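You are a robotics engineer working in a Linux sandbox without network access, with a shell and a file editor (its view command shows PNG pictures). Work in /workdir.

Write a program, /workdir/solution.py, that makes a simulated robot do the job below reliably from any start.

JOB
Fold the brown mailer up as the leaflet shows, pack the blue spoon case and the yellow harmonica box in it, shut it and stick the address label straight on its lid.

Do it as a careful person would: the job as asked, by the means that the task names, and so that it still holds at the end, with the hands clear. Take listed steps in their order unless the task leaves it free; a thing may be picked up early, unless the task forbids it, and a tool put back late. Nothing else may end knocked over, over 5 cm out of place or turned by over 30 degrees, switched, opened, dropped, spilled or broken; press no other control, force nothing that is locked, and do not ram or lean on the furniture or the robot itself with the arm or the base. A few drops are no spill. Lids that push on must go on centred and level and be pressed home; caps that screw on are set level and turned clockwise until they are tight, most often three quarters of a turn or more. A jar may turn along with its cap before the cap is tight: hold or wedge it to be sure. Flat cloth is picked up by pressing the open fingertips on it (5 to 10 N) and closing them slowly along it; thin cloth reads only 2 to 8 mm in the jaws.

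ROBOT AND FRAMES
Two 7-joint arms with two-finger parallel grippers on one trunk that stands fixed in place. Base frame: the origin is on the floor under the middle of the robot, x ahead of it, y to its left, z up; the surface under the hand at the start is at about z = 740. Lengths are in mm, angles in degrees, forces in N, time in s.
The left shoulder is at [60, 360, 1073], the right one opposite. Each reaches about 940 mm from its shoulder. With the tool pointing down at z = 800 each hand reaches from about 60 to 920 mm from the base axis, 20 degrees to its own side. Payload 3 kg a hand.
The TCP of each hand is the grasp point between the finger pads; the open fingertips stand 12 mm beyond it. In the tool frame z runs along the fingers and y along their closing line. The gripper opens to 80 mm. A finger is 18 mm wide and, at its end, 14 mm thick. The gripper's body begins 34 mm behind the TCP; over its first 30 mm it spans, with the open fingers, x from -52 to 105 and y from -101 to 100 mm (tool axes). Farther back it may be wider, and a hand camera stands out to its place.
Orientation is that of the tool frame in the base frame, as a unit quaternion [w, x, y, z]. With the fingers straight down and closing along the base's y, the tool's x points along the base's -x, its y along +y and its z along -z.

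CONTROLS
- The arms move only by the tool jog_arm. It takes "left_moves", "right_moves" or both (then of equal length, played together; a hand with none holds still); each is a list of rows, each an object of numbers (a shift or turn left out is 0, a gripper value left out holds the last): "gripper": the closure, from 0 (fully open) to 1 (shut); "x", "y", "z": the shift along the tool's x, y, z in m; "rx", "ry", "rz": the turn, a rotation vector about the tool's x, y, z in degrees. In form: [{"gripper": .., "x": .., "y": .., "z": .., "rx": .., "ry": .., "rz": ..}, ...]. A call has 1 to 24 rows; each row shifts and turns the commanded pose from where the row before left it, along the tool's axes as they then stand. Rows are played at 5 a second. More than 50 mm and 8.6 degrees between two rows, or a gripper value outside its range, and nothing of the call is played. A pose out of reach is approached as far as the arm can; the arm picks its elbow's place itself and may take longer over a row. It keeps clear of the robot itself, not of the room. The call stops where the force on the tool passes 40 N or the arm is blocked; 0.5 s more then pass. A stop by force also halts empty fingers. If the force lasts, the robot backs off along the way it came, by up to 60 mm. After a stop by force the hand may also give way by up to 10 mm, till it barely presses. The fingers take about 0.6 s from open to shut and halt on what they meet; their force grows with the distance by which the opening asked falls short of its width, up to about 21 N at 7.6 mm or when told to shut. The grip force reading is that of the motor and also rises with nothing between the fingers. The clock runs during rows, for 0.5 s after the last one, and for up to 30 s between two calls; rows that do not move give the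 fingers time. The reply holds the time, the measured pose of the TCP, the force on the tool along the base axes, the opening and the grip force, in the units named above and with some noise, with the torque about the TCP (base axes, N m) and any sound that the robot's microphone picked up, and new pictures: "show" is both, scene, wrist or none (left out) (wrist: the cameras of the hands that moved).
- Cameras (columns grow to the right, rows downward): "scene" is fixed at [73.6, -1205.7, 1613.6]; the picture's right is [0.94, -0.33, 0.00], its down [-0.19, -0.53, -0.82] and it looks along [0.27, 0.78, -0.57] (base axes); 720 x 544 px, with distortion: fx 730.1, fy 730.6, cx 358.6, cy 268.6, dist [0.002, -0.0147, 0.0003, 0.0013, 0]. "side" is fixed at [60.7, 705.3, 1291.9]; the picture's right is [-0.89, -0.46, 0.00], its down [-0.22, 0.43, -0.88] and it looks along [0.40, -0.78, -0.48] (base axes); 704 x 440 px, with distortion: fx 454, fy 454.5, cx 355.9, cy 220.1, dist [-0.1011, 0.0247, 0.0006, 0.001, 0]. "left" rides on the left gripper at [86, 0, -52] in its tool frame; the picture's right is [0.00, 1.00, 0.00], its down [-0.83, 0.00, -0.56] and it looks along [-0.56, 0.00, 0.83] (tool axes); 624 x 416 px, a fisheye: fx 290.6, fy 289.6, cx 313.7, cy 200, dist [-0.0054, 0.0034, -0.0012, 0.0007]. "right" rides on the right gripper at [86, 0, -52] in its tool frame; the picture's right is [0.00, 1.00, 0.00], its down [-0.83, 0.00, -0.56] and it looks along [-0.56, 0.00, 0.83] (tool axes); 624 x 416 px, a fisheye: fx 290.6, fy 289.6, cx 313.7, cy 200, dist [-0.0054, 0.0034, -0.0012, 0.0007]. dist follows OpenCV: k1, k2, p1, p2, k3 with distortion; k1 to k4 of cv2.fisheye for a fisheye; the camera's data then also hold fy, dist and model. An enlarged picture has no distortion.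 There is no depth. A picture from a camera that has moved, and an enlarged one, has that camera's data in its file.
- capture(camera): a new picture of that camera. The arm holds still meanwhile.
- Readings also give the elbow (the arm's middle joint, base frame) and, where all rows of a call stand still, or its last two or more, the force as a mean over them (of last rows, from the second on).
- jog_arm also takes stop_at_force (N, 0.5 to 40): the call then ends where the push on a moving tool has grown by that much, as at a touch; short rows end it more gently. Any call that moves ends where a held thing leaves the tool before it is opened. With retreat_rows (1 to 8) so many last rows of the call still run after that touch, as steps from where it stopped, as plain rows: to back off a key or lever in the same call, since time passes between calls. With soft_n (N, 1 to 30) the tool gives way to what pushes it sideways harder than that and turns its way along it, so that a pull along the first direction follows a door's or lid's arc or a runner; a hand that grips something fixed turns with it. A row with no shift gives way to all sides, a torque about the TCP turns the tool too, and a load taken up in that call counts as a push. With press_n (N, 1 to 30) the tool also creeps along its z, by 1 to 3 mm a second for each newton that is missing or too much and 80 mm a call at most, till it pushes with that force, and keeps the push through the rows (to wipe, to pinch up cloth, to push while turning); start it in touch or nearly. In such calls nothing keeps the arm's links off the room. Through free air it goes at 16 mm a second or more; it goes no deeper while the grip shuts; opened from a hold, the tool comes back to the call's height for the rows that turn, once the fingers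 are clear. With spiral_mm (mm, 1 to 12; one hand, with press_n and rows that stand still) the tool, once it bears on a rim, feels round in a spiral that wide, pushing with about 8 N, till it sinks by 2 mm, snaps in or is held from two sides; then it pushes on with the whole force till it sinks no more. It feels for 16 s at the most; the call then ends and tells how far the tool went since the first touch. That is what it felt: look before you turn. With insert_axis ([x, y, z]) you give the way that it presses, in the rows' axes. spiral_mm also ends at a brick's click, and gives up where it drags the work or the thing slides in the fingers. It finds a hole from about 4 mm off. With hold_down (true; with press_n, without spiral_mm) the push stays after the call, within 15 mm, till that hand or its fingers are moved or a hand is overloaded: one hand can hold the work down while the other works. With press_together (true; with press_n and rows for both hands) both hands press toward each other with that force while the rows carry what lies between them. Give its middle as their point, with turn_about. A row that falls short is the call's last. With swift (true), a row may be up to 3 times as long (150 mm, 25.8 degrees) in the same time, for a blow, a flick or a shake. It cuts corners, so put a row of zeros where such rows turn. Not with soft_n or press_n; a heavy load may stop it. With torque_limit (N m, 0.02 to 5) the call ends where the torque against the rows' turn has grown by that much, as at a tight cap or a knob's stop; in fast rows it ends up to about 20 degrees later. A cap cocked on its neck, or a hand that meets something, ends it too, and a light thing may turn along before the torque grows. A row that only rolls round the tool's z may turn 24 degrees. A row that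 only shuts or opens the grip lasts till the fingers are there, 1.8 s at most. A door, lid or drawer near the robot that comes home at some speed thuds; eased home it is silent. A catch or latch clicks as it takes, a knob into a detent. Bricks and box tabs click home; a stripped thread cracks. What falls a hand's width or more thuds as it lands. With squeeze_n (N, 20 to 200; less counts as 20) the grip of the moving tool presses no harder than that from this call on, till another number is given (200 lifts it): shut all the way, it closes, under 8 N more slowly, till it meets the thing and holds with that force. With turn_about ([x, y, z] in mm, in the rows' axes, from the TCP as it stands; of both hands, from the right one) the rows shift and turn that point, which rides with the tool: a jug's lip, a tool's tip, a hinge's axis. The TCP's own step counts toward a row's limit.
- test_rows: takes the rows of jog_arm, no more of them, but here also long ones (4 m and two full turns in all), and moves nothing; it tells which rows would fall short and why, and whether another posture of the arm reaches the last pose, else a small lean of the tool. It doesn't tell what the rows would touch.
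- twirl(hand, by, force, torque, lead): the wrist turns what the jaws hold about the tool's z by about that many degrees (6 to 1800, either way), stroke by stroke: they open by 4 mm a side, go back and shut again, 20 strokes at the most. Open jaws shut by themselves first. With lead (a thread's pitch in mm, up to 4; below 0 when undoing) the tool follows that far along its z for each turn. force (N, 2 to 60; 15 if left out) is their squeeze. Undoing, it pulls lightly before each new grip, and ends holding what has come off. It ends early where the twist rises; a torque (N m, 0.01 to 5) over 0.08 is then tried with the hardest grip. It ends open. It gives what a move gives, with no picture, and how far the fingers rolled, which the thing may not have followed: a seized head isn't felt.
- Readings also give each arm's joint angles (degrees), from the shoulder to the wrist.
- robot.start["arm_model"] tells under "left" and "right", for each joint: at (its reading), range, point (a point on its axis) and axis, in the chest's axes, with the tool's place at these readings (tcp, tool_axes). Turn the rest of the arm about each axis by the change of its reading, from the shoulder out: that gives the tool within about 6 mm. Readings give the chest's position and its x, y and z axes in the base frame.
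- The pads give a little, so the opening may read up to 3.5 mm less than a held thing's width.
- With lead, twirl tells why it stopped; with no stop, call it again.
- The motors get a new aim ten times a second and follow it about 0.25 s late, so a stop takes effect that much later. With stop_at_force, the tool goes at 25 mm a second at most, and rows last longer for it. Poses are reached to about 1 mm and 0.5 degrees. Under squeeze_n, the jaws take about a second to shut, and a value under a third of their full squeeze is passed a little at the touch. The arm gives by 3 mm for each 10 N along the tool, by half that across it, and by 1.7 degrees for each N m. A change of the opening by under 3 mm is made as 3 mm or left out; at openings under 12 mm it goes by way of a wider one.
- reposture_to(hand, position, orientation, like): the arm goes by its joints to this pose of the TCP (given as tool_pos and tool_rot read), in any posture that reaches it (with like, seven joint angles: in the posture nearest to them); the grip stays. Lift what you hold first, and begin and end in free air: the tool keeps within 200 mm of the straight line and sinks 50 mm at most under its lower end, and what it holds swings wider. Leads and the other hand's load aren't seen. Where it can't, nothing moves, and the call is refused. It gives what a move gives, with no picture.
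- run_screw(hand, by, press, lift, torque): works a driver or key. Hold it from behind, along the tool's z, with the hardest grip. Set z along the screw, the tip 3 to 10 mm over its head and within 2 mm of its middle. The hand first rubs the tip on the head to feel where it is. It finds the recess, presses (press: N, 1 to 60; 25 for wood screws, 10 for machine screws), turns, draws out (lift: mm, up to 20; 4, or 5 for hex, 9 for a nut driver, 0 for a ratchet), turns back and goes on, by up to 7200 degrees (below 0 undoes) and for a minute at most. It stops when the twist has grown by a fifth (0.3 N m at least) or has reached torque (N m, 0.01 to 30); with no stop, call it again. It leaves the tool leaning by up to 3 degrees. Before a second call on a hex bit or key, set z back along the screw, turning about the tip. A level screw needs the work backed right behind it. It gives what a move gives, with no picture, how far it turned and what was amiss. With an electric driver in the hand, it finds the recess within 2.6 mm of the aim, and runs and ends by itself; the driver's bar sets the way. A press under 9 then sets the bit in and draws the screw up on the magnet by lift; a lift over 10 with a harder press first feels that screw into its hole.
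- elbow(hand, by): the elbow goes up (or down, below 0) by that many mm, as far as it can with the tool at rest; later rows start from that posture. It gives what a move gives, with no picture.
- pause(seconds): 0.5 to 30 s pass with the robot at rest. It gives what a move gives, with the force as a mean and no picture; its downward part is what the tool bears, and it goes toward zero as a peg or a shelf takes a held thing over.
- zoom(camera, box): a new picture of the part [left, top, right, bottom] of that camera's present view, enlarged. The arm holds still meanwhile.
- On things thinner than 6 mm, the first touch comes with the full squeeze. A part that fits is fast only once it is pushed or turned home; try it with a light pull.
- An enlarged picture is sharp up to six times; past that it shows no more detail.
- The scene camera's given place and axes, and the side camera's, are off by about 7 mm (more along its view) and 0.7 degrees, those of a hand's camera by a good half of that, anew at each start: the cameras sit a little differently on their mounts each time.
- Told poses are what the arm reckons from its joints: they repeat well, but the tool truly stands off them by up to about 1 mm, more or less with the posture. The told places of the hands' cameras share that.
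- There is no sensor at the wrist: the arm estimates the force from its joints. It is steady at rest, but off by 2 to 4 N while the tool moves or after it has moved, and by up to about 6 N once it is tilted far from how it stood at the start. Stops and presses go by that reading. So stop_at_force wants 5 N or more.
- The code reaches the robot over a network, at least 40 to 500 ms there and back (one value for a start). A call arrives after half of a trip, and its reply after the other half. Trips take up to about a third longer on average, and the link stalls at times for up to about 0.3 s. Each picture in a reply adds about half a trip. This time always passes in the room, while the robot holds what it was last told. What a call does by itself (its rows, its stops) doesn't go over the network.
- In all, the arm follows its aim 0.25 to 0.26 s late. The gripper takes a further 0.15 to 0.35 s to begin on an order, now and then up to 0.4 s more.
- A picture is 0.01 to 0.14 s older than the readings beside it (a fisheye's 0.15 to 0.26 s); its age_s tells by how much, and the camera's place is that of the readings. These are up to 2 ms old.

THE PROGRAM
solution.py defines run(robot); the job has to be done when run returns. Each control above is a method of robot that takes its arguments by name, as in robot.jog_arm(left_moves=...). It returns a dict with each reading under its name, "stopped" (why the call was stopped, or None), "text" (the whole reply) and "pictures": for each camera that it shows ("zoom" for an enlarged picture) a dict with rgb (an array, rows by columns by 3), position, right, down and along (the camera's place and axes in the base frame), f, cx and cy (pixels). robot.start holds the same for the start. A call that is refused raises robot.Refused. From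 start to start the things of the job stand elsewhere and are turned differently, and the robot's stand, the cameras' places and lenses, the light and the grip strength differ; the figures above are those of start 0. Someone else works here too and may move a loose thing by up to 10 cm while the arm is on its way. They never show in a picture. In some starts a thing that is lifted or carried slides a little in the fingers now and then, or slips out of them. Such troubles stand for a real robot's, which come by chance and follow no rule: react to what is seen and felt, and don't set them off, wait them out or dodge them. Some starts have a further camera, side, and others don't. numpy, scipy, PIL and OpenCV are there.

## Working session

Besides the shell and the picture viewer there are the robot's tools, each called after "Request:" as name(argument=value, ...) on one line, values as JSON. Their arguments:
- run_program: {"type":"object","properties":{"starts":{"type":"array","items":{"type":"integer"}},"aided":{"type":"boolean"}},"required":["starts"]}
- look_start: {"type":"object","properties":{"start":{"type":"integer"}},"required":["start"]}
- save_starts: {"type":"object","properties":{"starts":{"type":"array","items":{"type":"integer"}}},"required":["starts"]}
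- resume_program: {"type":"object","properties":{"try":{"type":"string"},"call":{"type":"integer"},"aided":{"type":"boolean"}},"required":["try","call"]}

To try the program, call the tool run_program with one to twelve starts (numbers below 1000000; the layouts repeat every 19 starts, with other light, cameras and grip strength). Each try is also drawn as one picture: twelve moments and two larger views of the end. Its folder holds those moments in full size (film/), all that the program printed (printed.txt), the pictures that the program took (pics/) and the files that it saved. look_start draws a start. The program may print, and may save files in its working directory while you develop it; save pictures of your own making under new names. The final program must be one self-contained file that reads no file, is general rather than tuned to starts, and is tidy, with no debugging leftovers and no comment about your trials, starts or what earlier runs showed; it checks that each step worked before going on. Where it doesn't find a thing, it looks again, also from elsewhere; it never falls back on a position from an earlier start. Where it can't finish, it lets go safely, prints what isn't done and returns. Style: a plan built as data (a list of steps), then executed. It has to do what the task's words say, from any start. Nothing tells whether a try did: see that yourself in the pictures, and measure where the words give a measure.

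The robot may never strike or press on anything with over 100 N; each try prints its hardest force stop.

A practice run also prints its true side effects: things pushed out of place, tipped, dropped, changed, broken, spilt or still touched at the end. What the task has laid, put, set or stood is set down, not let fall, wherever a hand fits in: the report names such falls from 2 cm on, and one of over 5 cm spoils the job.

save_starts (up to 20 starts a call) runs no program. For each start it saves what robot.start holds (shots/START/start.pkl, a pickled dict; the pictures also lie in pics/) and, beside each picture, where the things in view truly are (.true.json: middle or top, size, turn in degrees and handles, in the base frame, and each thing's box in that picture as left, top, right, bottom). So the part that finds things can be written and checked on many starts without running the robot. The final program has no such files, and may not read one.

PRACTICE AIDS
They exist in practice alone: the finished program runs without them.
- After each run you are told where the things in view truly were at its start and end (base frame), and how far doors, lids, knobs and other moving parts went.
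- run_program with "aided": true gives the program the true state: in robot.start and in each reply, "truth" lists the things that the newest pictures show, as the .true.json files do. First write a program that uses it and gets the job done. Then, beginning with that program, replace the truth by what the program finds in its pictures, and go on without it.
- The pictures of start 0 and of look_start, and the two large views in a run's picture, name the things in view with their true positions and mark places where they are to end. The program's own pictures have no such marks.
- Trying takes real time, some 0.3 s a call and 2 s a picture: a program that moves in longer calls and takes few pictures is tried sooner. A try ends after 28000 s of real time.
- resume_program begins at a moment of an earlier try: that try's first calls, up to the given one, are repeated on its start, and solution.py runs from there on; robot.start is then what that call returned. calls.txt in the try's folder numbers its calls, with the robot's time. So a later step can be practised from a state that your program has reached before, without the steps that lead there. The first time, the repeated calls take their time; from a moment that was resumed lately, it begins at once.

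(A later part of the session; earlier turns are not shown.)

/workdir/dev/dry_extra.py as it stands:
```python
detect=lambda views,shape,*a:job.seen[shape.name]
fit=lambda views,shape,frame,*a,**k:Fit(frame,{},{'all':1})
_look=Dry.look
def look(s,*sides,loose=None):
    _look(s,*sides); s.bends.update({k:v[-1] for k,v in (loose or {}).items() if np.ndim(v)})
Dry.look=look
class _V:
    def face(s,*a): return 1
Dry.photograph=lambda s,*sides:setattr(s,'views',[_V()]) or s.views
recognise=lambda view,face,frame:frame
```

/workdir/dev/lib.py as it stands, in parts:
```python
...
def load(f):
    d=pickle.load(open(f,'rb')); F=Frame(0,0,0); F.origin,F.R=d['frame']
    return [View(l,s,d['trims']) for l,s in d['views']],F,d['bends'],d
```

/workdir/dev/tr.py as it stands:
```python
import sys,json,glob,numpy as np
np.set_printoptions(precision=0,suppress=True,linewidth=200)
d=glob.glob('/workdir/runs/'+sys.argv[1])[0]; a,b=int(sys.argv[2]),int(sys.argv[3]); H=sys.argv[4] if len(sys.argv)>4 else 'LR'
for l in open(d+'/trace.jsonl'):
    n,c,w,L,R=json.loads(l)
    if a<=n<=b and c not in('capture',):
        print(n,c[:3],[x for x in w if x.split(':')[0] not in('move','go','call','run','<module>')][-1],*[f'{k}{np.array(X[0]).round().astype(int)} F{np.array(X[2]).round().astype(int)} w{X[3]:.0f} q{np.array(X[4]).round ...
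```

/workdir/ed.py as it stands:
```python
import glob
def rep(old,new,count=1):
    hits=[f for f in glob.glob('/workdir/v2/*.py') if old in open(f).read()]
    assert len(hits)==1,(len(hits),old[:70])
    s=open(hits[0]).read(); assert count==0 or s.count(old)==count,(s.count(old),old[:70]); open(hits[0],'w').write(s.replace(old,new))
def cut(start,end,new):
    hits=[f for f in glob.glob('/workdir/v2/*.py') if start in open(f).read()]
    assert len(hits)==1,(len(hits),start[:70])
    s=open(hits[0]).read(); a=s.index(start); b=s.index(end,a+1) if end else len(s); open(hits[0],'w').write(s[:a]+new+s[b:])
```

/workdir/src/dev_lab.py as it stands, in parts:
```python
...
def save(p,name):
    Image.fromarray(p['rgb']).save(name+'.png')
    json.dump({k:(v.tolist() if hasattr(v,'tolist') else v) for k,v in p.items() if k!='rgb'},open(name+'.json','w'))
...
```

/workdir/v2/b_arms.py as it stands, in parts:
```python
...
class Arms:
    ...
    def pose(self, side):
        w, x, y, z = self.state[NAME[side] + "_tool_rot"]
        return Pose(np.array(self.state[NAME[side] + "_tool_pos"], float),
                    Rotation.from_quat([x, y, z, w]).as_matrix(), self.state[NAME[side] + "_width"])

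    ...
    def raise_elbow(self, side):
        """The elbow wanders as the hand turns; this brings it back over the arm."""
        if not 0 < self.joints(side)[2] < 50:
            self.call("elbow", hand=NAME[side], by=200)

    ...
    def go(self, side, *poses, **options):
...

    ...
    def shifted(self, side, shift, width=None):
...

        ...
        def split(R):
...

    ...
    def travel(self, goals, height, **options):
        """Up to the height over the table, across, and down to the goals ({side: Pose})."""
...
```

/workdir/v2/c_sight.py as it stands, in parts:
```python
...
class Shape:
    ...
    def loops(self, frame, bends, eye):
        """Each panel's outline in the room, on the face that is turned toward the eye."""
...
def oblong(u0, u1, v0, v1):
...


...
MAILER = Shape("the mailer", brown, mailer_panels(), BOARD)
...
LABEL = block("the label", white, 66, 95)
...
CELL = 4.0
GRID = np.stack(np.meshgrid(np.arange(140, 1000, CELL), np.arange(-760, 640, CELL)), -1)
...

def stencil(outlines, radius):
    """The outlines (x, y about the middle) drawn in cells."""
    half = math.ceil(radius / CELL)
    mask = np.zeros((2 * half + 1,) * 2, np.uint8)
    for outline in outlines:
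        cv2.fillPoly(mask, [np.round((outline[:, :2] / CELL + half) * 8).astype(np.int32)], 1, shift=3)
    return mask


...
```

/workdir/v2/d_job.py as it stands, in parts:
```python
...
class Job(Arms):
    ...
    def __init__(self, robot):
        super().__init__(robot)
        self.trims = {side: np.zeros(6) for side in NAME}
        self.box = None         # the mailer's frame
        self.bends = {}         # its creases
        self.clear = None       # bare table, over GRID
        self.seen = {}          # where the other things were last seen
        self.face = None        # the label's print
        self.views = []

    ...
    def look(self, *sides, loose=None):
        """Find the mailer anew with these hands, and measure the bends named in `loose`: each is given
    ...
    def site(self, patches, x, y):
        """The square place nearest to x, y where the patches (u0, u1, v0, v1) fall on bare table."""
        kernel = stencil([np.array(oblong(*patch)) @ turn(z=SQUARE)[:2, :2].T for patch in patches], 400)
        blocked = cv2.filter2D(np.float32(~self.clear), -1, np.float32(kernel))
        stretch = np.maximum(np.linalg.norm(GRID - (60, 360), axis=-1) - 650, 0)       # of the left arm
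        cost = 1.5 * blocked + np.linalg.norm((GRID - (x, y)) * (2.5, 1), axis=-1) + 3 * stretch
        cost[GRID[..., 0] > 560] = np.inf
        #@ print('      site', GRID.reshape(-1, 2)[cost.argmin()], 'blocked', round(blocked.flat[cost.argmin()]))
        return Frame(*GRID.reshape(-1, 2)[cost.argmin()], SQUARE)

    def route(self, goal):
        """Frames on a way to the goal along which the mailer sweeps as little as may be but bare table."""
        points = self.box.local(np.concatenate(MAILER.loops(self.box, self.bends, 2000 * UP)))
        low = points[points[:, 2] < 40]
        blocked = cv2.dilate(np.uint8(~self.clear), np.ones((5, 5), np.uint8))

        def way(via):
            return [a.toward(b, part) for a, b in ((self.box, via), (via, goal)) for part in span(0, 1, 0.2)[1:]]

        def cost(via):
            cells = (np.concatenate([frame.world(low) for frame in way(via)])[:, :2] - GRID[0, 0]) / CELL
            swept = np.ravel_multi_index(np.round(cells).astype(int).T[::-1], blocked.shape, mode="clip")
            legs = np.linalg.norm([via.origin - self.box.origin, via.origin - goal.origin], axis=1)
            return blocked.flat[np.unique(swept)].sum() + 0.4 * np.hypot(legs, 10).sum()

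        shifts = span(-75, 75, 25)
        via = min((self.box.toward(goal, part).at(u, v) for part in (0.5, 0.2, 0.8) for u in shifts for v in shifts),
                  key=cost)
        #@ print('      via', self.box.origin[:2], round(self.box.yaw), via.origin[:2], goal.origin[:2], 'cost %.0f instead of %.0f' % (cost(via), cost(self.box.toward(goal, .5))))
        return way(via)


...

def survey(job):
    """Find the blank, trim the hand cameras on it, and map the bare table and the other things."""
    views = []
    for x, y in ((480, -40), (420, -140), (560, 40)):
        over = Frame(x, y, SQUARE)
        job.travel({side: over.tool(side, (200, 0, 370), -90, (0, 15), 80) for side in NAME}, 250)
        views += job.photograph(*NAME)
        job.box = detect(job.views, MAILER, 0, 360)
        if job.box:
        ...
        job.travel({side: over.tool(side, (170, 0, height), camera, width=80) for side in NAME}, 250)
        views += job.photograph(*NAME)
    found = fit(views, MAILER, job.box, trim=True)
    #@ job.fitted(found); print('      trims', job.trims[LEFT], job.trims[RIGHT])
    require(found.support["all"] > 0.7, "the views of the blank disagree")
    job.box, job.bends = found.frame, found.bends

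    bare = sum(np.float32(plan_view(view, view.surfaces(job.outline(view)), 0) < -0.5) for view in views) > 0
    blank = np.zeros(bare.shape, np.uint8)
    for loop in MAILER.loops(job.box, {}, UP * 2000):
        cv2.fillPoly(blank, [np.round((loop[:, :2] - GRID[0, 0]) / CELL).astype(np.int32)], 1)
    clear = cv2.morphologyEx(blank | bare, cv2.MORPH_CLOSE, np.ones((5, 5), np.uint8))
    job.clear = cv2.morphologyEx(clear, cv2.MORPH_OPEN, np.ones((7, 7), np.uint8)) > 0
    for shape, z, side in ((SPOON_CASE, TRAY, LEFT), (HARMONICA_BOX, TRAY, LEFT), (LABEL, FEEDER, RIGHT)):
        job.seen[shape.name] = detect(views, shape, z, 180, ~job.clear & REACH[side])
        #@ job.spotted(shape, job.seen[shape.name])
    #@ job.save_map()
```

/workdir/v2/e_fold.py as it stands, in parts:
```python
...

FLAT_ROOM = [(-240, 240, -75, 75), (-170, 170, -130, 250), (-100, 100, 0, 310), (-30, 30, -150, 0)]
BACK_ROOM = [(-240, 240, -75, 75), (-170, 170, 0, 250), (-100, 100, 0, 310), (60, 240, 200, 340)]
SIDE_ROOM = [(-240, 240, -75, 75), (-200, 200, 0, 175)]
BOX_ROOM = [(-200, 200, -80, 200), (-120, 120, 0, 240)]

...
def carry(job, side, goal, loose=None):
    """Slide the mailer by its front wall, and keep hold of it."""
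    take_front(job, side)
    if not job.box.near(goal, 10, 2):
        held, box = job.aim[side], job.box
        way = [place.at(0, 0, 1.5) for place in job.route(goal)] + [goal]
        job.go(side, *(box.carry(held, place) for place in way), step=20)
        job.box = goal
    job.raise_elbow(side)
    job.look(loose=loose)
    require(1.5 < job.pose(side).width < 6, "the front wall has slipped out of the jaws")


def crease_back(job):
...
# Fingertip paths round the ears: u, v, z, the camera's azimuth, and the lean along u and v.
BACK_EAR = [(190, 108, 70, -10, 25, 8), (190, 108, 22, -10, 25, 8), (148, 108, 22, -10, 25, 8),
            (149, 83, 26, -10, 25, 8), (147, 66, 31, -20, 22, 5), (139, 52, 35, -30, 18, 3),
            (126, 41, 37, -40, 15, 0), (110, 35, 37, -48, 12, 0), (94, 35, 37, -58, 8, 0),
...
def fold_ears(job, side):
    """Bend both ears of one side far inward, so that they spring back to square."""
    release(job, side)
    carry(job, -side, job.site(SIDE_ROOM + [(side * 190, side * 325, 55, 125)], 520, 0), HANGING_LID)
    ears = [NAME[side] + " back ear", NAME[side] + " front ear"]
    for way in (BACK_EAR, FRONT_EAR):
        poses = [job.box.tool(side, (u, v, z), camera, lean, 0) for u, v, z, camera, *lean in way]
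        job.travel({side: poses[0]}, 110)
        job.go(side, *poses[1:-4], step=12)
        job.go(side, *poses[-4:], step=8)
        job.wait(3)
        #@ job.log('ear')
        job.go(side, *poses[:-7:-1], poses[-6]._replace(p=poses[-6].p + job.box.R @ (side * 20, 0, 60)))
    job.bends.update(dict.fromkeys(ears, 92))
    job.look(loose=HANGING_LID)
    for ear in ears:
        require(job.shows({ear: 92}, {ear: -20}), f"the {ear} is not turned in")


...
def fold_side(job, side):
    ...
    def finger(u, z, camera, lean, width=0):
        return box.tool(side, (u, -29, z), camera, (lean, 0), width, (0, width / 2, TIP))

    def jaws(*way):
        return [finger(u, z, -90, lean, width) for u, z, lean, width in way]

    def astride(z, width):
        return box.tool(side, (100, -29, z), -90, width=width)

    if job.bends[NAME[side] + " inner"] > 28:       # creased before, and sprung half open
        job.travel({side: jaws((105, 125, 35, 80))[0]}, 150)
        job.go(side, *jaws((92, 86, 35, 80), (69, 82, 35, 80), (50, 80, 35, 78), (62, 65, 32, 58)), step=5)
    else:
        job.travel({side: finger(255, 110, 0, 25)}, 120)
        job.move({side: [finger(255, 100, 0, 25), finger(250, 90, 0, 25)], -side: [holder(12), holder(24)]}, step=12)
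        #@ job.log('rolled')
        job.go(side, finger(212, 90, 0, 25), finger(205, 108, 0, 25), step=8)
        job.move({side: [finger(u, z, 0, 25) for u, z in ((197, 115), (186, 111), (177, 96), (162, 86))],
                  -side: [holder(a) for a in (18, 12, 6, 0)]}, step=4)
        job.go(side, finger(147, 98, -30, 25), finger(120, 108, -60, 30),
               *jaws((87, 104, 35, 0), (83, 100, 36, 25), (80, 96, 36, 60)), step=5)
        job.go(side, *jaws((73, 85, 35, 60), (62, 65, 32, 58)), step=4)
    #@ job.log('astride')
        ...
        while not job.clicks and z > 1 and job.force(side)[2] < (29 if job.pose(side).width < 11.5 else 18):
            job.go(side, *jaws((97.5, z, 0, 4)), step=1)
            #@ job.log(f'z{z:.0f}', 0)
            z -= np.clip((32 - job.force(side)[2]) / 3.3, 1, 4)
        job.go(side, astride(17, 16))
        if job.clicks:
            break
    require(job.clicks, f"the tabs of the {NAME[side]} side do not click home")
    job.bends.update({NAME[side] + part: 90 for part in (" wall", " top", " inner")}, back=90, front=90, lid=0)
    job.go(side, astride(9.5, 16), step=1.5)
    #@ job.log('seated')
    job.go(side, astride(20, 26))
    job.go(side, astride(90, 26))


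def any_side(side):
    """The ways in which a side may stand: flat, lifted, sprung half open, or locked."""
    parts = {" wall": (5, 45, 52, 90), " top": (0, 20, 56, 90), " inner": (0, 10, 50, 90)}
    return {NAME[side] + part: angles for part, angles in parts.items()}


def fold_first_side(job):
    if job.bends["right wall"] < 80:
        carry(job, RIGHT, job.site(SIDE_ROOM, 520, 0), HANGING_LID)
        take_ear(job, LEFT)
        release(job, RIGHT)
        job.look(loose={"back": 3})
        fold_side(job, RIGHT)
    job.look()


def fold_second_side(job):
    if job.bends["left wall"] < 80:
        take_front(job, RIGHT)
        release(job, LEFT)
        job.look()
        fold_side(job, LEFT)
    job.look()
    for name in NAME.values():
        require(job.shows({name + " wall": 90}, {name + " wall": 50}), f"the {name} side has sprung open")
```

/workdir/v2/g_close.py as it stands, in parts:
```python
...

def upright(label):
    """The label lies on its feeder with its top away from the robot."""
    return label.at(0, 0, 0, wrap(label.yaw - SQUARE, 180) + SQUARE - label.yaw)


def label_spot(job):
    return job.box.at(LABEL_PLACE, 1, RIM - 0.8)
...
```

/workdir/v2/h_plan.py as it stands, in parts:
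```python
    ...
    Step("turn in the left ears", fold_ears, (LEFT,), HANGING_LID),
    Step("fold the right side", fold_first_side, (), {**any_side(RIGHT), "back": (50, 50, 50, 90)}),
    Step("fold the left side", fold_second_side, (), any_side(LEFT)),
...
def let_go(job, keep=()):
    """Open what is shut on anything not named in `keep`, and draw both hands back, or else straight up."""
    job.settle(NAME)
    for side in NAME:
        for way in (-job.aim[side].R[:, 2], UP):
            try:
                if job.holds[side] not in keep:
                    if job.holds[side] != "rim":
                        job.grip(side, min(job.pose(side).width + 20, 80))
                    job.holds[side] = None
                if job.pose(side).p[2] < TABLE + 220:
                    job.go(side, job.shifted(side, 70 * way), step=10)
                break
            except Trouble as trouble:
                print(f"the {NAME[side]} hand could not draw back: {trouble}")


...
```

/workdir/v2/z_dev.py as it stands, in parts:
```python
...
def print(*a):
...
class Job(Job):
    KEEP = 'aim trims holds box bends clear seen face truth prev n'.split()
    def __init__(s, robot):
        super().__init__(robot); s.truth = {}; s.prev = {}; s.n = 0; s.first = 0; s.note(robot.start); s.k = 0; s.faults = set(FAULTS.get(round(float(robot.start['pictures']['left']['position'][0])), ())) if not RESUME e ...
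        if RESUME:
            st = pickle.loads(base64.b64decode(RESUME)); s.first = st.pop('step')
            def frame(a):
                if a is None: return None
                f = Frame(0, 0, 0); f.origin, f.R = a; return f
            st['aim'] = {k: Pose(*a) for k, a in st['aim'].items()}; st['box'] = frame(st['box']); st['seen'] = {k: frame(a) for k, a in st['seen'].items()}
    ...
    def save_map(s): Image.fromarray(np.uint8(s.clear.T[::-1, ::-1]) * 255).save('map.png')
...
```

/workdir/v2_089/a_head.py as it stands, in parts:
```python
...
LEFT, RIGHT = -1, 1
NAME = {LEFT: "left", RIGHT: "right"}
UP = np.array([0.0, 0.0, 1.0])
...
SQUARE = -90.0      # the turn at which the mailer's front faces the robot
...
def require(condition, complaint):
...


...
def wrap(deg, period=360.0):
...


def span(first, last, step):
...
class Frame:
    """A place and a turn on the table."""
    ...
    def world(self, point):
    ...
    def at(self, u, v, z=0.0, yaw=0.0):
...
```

```bash
cd /workdir; cat dev/sites.py; for o in "-100 0" "-130 -40" "-100 60"; do echo "off $o"; T=30 python3 dev/dry.py 5 6 1 $o 2>&1 | tail -4; done;  for o in "-40 0" "-80 -40"; do echo "off $o"; T=30 python3 dev/dry.py 7 8 1 $o 2>&1 | grep -v "hand[0-9]* hand" | tail -4; done; ls -d runs/09*/map.png runs/08[69]*/map.png | wc -l
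```

```text
import glob,pickle,sys
exec(''.join(open(f).read() for f in sorted(glob.glob('/workdir/v2/[a-y]_*.py'))))
done={}
for f in sorted(glob.glob('/workdir/runs/*/state1.pkl'))[::-1]:
    n=int(f.split('start')[-1].split('/')[0])%19
    if n in done: continue
    try: st=pickle.load(open(f,'rb'))
    except Exception: continue
    class J: pass
    j=J(); 
    try: j.clear=np.unpackbits(st['clear'])[:GRID[...,0].size].reshape(GRID.shape[:2])>0
    except Exception: continue
    o=[]
    for P,x,y in ((FLAT_ROOM,425,-40),(BACK_ROOM,425,-40),(SIDE_ROOM+[(190,325,55,125)],520,0),(SIDE_ROOM+[(-325,-190,55,125)],520,0),(BOX_ROOM,470,0)):
        s=Job.site(j,P,x,y); o.append('(%d %d)'%tuple(s.origin[:2]))
    done[n]=f.split('/')[-2]+' '+' '.join(o)
for n in sorted(done): print(n,done[n])
off -100 0
off -130 -40
6 fold_ears job.go(side, *poses[1:-4], step=12) | 16 fore1 fore1 [27, 82, -1] [33, 44, -2]
6 fold_ears job.go(side, *poses[-4:], step=8) | -10 fore1 fore1 [3, 44, 7] [33, 44, -2]
6 fold_ears job.go(side, *poses[:-7:-1], poses[-6]._replace(p= | -10 fore1 fore1 [3, 44, 7] [33, 44, -2]
off -100 60
5 fold_ears job.go(side, *poses[1:-4], step=12) | 19 fore1 fore1 [21, 53, 3] [10, 30, 8]
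5 fold_ears job.go(side, *poses[-4:], step=8) | -8 fore1 fore1 [21, 53, 3] [7, 28, 9]
5 fold_ears job.go(side, *poses[:-7:-1], poses[-6]._replace(p= | -8 fore1 fore1 [21, 53, 3] [7, 28, 9]
off -40 0
off -80 -40
8 fold_side job.go(side, astride(17, 16)) | 13 fore1 fore1 [-20, 31, 17] [24, 30, 2]
8 fold_side job.go(side, astride(9.5, 16), step=1.5) | 11 fore7 fore1 [-19, 32, 16] [24, 30, 2]
8 fold_side job.go(side, astride(20, 26)) | 13 fore1 fore1 [-20, 31, 17] [24, 30, 2]
8 fold_side job.go(side, astride(90, 26)) | 19 fore1 fore1 [-27, 25, 21] [24, 30, 2]
30
```

```bash
cd /workdir; cat > /tmp/m.py <<'E'
import glob,numpy as np,cv2
from PIL import Image
L={}
for f in sorted(glob.glob('/workdir/runs/0[89]*/map.png')): L[int(f.split('start')[1].split('/')[0])%19]=f
ims=[]
for k in range(20):
    if k in L:
        a=np.array(Image.open(L[k]).convert('L'))[50:,20:-20].copy(); a=cv2.cvtColor(a,cv2.COLOR_GRAY2RGB); cv2.putText(a,str(k),(3,14),0,.5,(255,0,0),1); cv2.circle(a,(int((636-0)/4)-20,int((996-520)/4)-50),2,(255,0,0),-1)
    else: a=np.zeros_like(ims[0])
    ims.append(a)
Image.fromarray(np.vstack([np.hstack(ims[i:i+5]) for i in range(0,20,5)])).save('/tmp/v.png')
E
python3 /tmp/m.py
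```

```text
(no output)
```

View /tmp/v.png

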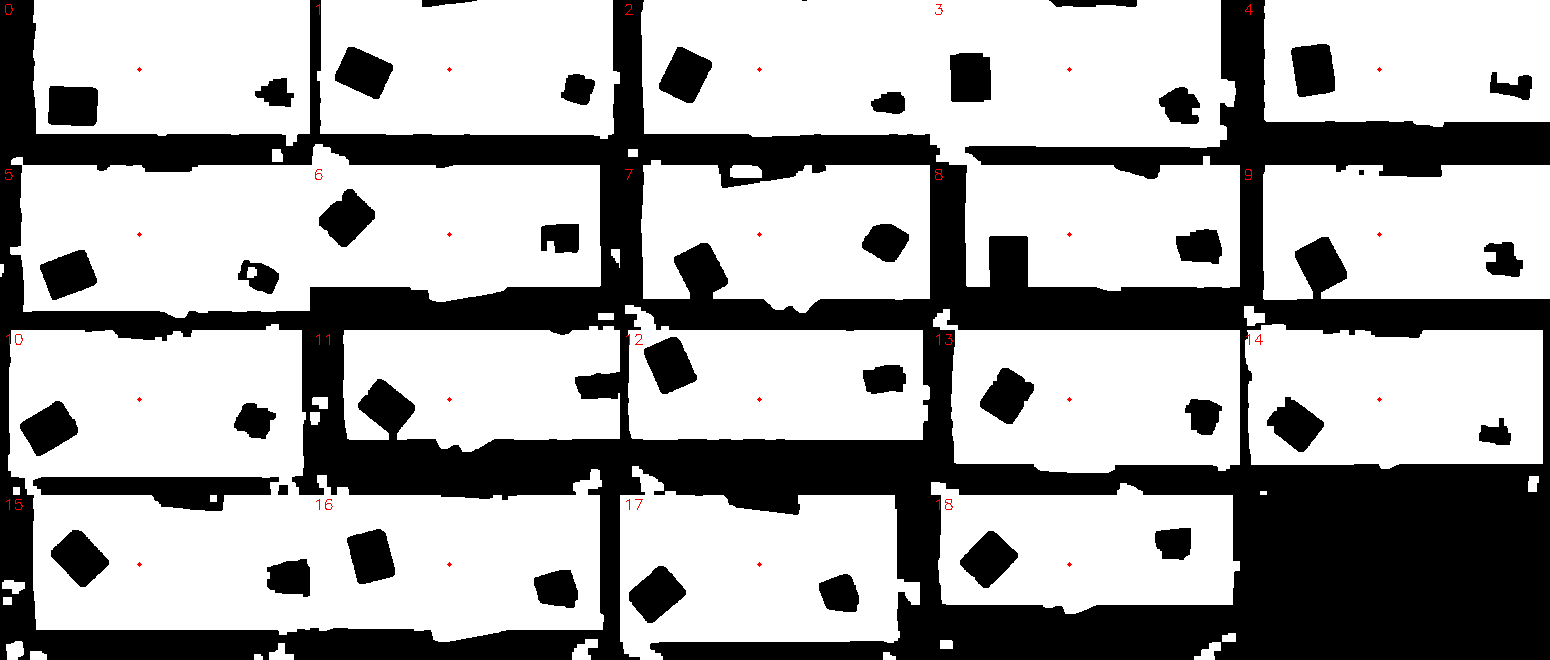

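```bash
cd /workdir; for s in 55 65 68; do echo "### $s"; sed 's/ q[-0-9,]*//g' runs/090_start$s/log.txt | grep -v "shows\|site\|via\| at \[" | awk '/INJECTED (astride|shut|250)/{f=1} f' | cut -c1-200 | head -13; done; grep -B3 -A3 "passed its limit" runs/090_start51/log.txt | cut -c1-170 | head -8; python3 dev/tr.py 090_start51 20 25 L
```

```text
### 55
fold the right side: INJECTED astride
[211] FAILED  L(-100 25 39)F(-4 1 3)w3 R(92 -29 62)F(0 -2 2)w58 box(1 3 1|1|0) 
[221] look    sup 0.69/0.69 moved(-48 18|-8.3) back~59 rwall~52 rtop~14 rinne~24 | box(0 -0 1|-0|0) rinne=2 rtop=40 rwall=51 back=57
[225] pinch   L(-91 -10 242)F(-1 1 0)w79 R(76 -64 45)F(0 -1 1)w3 box(0 -0 2|-0|0) 
[230] look    sup 0.60/0.60 moved(-2 1|0.3) back~55 lid~-4 | box(-0 -1 2|-0|0) back=53
[234] righted L(-101 23 39)F(1 1 3)w3 R(77 -64 46)F(-3 0 1)w3 box(-0 -1 1|-0|0) back=48
[241] look    sup 0.50/0.43 moved(-1 1|0.7) | box(0 -0 1|-0|0) rinne=-1 rtop=34 back=90
[243] rolled  L(-115 23 38)F(-3 -2 4)w3 R(254 -29 101)F(0 -2 0)w0 box(-7 2 42|1|23) lwall=23
  TEXT[247] stopped in row 8 (right hand): the force on the tool passed its limit at 40 N (the readings are from after the stop); the commanded pose is now the measured one
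fold the right side: stopped in row 8 (right hand): the force on the tool passed its limit at 40 N (the readings are from after the stop); the commanded pose is now the measured one
[247] FAILED  L(-103 25 40)F(-4 2 -3)w3 R(108 -26 82)F(3 -2 5)w57 box(-1 6 2|2|0) rinne=2 rtop=107 rwall=46 rfear=85 lwall=9
[258] look    sup 0.62/0.61 moved(-9 8|0.7) back~57 rwall~41 rtop~31 rinne~27 | box(0 0 1|0|0) rtop=59 rwall=40 back=56
[262] pinch   L(-131 17 242)F(-3 1 1)w79 R(75 -63 47)F(0 -2 1)w3 box(0 0 2|0|0) 
### 65
fold the right side: INJECTED shut
[210] FAILED  L(-101 24 39)F(-2 1 4)w3 R(100 -29 35)F(2 0 -2)w9 box(-0 2 2|1|0) 
[222] look    sup 0.51/0.50 moved(1 -1|-0.8) back~82 rwall~90 rtop~93 rinne~90 | box(-1 4 1|1|0) rtop=70 rinne=109
[228] look    sup 0.49/0.47 moved(-1 -0|-0.3) | box(0 4 1|1|0) 
== 8 fold the left side (call 228, 411 s) 
[232] pinch   L(-139 18 242)F(-1 0 1)w79 R(76 -64 48)F(1 1 1)w3 box(1 0 2|0|0) back=83 fron=90
[235] look    sup 0.61/0.61 moved(3 -0|0.1) | box(-1 0 2|0|0) rtop=62 rinne=90
[237] rolled  L(-254 -29 102)F(-1 1 2)w0 R(95 -64 56)F(1 2 -2)w3 box(9 0 43|0|24) rtop=64 rinne=88
fold the left side: INJECTED rolled
[237] FAILED  L(-254 -29 102)F(-1 1 2)w0 R(95 -64 56)F(1 2 -2)w3 box(9 0 43|0|24) 
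[247] look    sup 0.31/0.13 moved(30 3|-1.5) lwall~3 ltop~2 linne~2 | box(-0 4 1|1|0) rbear=82 back=61 rwall=52 rtop=48 rinne=56 fron=85
[251] look    sup 0.35/0.14 moved(30 3|-1.4) lwall~2 ltop~3 linne~3 | box(-0 4 1|1|0) 
fold the left side: the mailer is not to be seen as it should lie
### 68
fold the right side: INJECTED 250
[241] FAILED  L(-99 23 39)F(1 1 -1)w3 R(93 -28 30)F(-1 2 2)w25 box(1 -1 1|-0|0) 
  TEXT[245] stopped in row 7 (left hand): the force on the tool passed its limit at 40 N (the readings are from after the stop) (hand on the other arm); the commanded pose 
the right hand could not draw back: stopped in row 7 (left hand): the force on the tool passed its limit at 40 N (the readings are from after the stop) (hand on the other arm); the commanded pose is n
  TEXT[248] stopped in row 2 (right hand): the force on the tool passed its limit at 40 N (the readings are from after the stop); the commanded pose is now the measured one
fold the right side: a hand cannot rise
[248] FAILED  L(-103 7 125)F(0 2 -1)w80 R(97 -30 164)F(0 2 2)w80 box(4 -5 1|1|0) rinne=33 rtop=57 rwall=51 rbear=85
[260] look    sup 0.50/0.48 moved(5 -4|0.9) back~55 rwall~54 rtop~24 rinne~64 | box(-1 -0 1|0|0) 
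[264] pinch   L(-145 29 242)F(0 1 0)w80 R(77 -65 48)F(0 0 1)w3 box(-1 -1 2|0|0) rinne=38 rtop=68 rwall=41 fron=90 back=54
[268] look    sup 0.65/0.64 moved(0 -1|0.5) back~52 lid~0 | box(-2 0 2|-0|0) 
[272] righted L(-101 24 38)F(0 2 0)w3 R(76 -64 48)F(-0 1 4)w3 box(-1 0 2|-0|0) rbear=90 back=45
[279] look    sup 0.39/0.39 moved(-3 2|1.2) back~89 | box(3 -1 2|-1|0) rinne=26 rtop=45 fron=84 back=90
[281] astride L(-99 24 38)F(-2 2 0)w3 R(94 -30 59)F(3 -1 4)w59 box(1 -2 2|-1|0) rtop=44 rwall=74
      site [424. -60.] blocked 0
[20] look    sup 0.82/0.82 moved(-0 0|-0.1) | box(1 -1 1|0|0) 
      via [352.1 -22.4] -92 [415.7 -56.4] [424. -60.] cost 45 instead of 75
  TEXT[23] stopped in row 5 (left hand): the force on the tool passed its limit at 40 N (the readings are from after the stop); the commanded pose is now the measured one
lay the blank square: stopped in row 5 (left hand): the force on the tool passed its limit at 40 N (the readings are from after the stop); the commanded pose is now the m
   at ['lay_square:755', 'drag:737', 'press:281']
[23] FAILED  L(-144 140 13)F(-1 1 0)w10 q15,-26,18 R(145 139 12)F(-1 -1 -1)w0 q8,-16,13 box(1 -1 1|0|0) 
[32] look    sup 0.82/0.82 moved(-4 -7|-0.4) | box(0 -1 2|1|0) rtop=1 rinne=1
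21 jog travel:256 L[497 116 766] F[1 1 0] w0 q[9 29 17 134 -25 20 -45]
22 jog press:277 L[498 117 755] F[1 1 0] w0 q[10 31 15 133 -26 18 -44]
23 jog press:281 L[498 117 753] F[1 1 0] w10 q[10 31 15 133 -26 18 -44]
24 jog grip:186 L[498 117 753] F[1 3 0] w29 q[10 31 15 133 -26 18 -44]
25 jog let_go:1447 L[497 117 822] F[1 -1 -1] w30 q[4 21 23 136 -19 26 -49]
```

```bash
cd /workdir; cat > /tmp/e.py <<'E'
exec(open('/workdir/ed.py').read())
rep('''BACK_EAR = [(190, 108, 70, -10, 25, 8), (190, 108, 22, -10, 25, 8), (148, 108, 22, -10, 25, 8),
''','''BACK_EAR = [(176, 122, 75, -10, 15, 8), (163, 120, 46, -10, 20, 8), (151, 116, 22, -10, 25, 8),
''')
rep('(side * 190, side * 325, 55, 125)','(side * 190, side * 298, 55, 130)')
rep('''FLAT_ROOM = [(-240, 240, -75, 75), (-170, 170, -130, 250), (-100, 100, 0, 310), (-30, 30, -150, 0)]
BACK_ROOM = [(-240, 240, -75, 75), (-170, 170, 0, 250), (-100, 100, 0, 310), (60, 240, 200, 340)]
SIDE_ROOM = [(-240, 240, -75, 75), (-200, 200, 0, 175)]
''','''# The patches of bare table that the mailer and the hands need at each stage.
FLAT_ROOM = [(-238, 238, -70, 70), (-170, 170, -130, 250), (-100, 100, 0, 310), (-30, 30, -150, 0)]
BACK_ROOM = [(-238, 238, -70, 70), (-170, 170, 0, 250), (-100, 100, 0, 310), (60, 240, 200, 340)]
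SIDE_ROOM = [(-238, 238, -70, 70), (-200, 200, 0, 175)]
''')
rep('''        cost = 1.5 * blocked +''','''        cost = 4 * blocked +''')
rep('''cv2.dilate(np.uint8(~self.clear), np.ones((5, 5), np.uint8))''','''cv2.dilate(np.uint8(~self.clear), np.ones((7, 7), np.uint8))''')
rep('''            return blocked.flat[np.unique(swept)].sum() + 0.4''','''            return blocked.flat[np.unique(swept)].sum() + 0.25''')
cut('''    blank = np.zeros(bare.shape, np.uint8)''','''    for shape, z, side in''','''    blank = footprint(MAILER.loops(job.box, {}, UP * 2000))
    clear = cv2.morphologyEx(np.uint8(blank | bare), cv2.MORPH_CLOSE, np.ones((5, 5), np.uint8))
    job.clear = cv2.morphologyEx(clear, cv2.MORPH_OPEN, np.ones((7, 7), np.uint8)) > 0
''')
rep('''    #@ job.save_map()
''','''    if job.seen[LABEL.name]:        # its dark feeder is easily taken for table
        job.clear &= ~footprint([upright(job.seen[LABEL.name]).world([(u, v, 0) for u, v in oblong(-62, 62, -26, 97)])])
    #@ job.save_map()
''')
rep('''def stencil(outlines, radius):''','''def footprint(outlines):
    """The cells of GRID under the outlines."""
    mask = np.zeros(GRID.shape[:2], np.uint8)
    for outline in outlines:
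        cv2.fillPoly(mask, [np.round((outline[:, :2] - GRID[0, 0]) / CELL).astype(np.int32)], 1)
    return mask > 0


def stencil(outlines, radius):''')
UPR='''def upright(label):
    """The label lies on its feeder with its top away from the robot."""
    return label.at(0, 0, 0, wrap(label.yaw - SQUARE, 180) + SQUARE - label.yaw)


'''
rep(UPR,'')
rep('def survey(job):',UPR+'def survey(job):')
rep('''    job.raise_elbow(side)
    job.look(loose=loose)
    require(1.5 < job.pose(side).width < 6, "the front wall has slipped out of the jaws")''','''    job.raise_elbow(side)
    held = job.box
    job.look(loose=loose)
    require(1.5 < job.pose(side).width < 6, "the front wall has slipped out of the jaws")
    require(abs(wrap(job.box.yaw - held.yaw)) < 4, "the mailer has caught on something")''')
cut('''    if job.bends[NAME[side] + " inner"] > 28:''','''    else:
        job.travel({side: finger(255''','''    if job.bends[NAME[side] + " wall"] > 28:        # raised before, and sprung half back
        job.travel({side: finger(230, 125, -90, 15)}, 150)
        job.go(side, *jaws((225, 62, 15, 0), (180, 68, 20, 0), (140, 74, 25, 0), (112, 80, 28, 0), (98, 84, 30, 0)), step=6)
        job.go(side, *jaws(*((98, 84, 30, width) for width in span(0, 66, 11))))
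        job.go(side, *jaws((98, 82, 38, 62), (79, 76, 38, 62), (62, 72, 38, 62), (62, 65, 32, 58)), step=4)
''')
rep('''    job.bends.update({NAME[side] + part: 90 for part''','''    job.locked.add(side)
    job.bends.update({NAME[side] + part: 90 for part''')
rep('''    if job.bends["right wall"] < 80:''','''    if RIGHT not in job.locked:''')
rep('''    if job.bends["left wall"] < 80:''','''    if LEFT not in job.locked:''')
rep('''        self.clear = None  ''','''        self.locked = set()     # the sides whose tabs have clicked home
        self.clear = None  ''')
rep("KEEP = 'aim trims holds box bends","KEEP = 'aim trims holds locked box bends")
rep('''    parts = {" wall": (5, 45, 52, 90), " top": (0, 20, 56, 90), " inner": (0, 10, 50, 90)}''','''    parts = {" wall": (5, 45, 50, 52, 90), " top": (0, 10, 40, 56, 80), " inner": (0, 5, 10, 45, 100)}''')
rep('"back": (50, 50, 50, 90)','"back": (50, 50, 52, 55, 85)')
rep('flat, lifted, sprung half open, or locked','flat, sprung back from some stage of its folding, or shut')
rep('''                    job.go(side, job.shifted(side, 70 * way), step=10)''','''                    job.go(side, job.shifted(side, 70 * way), job.shifted(side, 70 * way + (0, -50 * side, 30)), step=10)''')
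E
python3 /tmp/e.py; cat > dev/sites.py <<'E'
import glob,pickle,sys
exec(''.join(open(f).read() for f in sorted(glob.glob('/workdir/v2/[a-y]_*.py'))))
from PIL import Image
done={}; ims={}
for f in sorted(glob.glob('/workdir/runs/*/state1.pkl'))[::-1]:
    n=int(f.split('start')[-1].split('/')[0])%19
    if n in done: continue
    st=pickle.load(open(f,'rb'))
    class J: pass
    j=J(); j.clear=np.unpackbits(st['clear'])[:GRID[...,0].size].reshape(GRID.shape[:2])>0
    t=st['truth'].get('address label'); L=Frame(*t['centre'][:2],t['yaw'])
    j.clear&=~footprint([upright(L).world([(u, v, 0) for u, v in oblong(-62, 62, -26, 97)])])
    o=[]
    for P,x,y in ((FLAT_ROOM,425,-40),(BACK_ROOM,425,-40),(SIDE_ROOM+[(190,298,55,130)],520,0),(SIDE_ROOM+[(-298,-190,55,130)],520,0),(SIDE_ROOM,520,0),(BOX_ROOM,470,0)):
        s=Job.site(j,P,x,y); b=(footprint([s.world([(u,v,0) for u,v in oblong(*p)]) for p in P])&~j.clear).sum(); o.append('(%d %4d)%-3s'%(*s.origin[:2],b or ''))
    done[n]=' '.join(o)
for n in sorted(done): print('%2d'%n,done[n])
E
python3 dev/sites.py
```

```text
 0 (424  -76)    (424  -76)    (520    0)    (520    0)    (520    0)    (468  -36)   
 1 (424  -40)    (424  -40)    (520  -16)    (520  -16)    (520  -16)    (468    0)   
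 2 (424  -40)    (424  -40)    (520  -52)    (524  -52)    (520  -52)    (472  -12)   
 3 (424  -40)    (424  -40)    (520    0)    (520    0)    (520    0)    (472    0)   
 4 (460  -68)15  (424  -64)    (520  -64)    (508 -112)    (520  -64)    (468  -24)   
 5 (424  -64)    (424  -64)    (528    0)    (528    0)    (528    0)    (468  -12)   
 6 (428  -40)    (424  -40)    (520    0)    (520   -4)    (520    0)    (468    0)   
 7 (420 -108)    (420 -108)    (528  -52)    (528  -52)    (528  -52)    (472  -48)   
 8 (460  -76)15  (404  -76)2   (520  -76)    (520  -76)    (520  -76)    (468  -36)   
 9 (424 -112)    (408 -112)    (528  -64)    (528  -64)    (528  -64)    (472  -60)   
10 (424  -40)    (424  -52)    (520    0)    (520    0)    (520    0)    (468    0)   
11 (492 -104)    (432 -104)    (512 -104)    (512 -104)    (512 -104)    (468  -64)   
12 (512  -40)    (432  -40)    (520    0)    (520  -52)    (520    0)    (468    0)   
13 (424  -60)    (424  -60)    (516 -100)    (536 -120)    (516 -100)    (468  -60)   
14 (424  -40)    (424  -40)    (520    0)    (520    0)    (520    0)    (468    0)   
15 (416  -88)    (392  -64)    (500 -120)    (536 -120)1   (500 -120)    (472  -80)   
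16 (424  -40)    (424  -40)    (520  -24)    (520  -64)    (520  -24)    (468    0)   
17 (412   16)2   (376   16)2   (520    0)1   (520    0)1   (520    0)1   (468    0)   
18 (488  -40)33  (428  -40)68  (520  -28)19  (532  -68)    (520  -36)    (468    0)   
```

```bash
cd /workdir && ls && wc -l v2/*.py && cat mk.py
```

```text
b.sh
dev
ed.py
mk.py
pics
rect_leaf.py
runs
shots
solution.py
src
start0
summ.py
v2
v2_089
  127 v2/a_head.py
  160 v2/b_arms.py
  283 v2/c_sight.py
  165 v2/d_job.py
  344 v2/e_fold.py
  156 v2/f_pack.py
  187 v2/g_close.py
   64 v2/h_plan.py
   86 v2/z_dev.py
 1572 total
#!/usr/bin/env python3
"""mk.py [final] [-l LAST] [-g LOGS] [-r RUNDIR STEP]"""
import json,sys,glob,re,pickle,base64
a=sys.argv[1:]; opt=lambda k,d,n=1:(a[a.index(k)+n] if k in a else d)
src=''.join(open(f).read() for f in sorted(glob.glob('/workdir/v2/[a-y]_*.py')))
if 'final' in a: src=re.sub(r'(?m)^ *#@ .*\n','',src)
else:
    R=None
    if '-r' in a:
        d=glob.glob('/workdir/runs/'+opt('-r',0))[0]; b=open(f'{d}/state{opt("-r",0,2)}.pkl','rb').read(); R=base64.b64encode(b); print('resume',d.split('/')[-1],pickle.loads(b)['n'])
    FA={}
    for e in opt('-f','').split():
        k,v=e.split('='); FA[round(json.load(open(sorted(glob.glob(f'/workdir/runs/*_start{k}/pics/000_left.json'))[-1]))['position'][0]) if k!='r' else 0]=v.split(',')
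    if FA: print(FA)
    src=src.replace('#@ ','')+f'\n\nFAULTS={FA!r}'+f'\n\nLAST={opt("-l",99)}; LOGS={opt("-g",1)}; RESUME={R!r}\n'+open('/workdir/v2/z_dev.py').read()
compile(src,'s','exec'); open('/workdir/solution.py','w').write(src)
```

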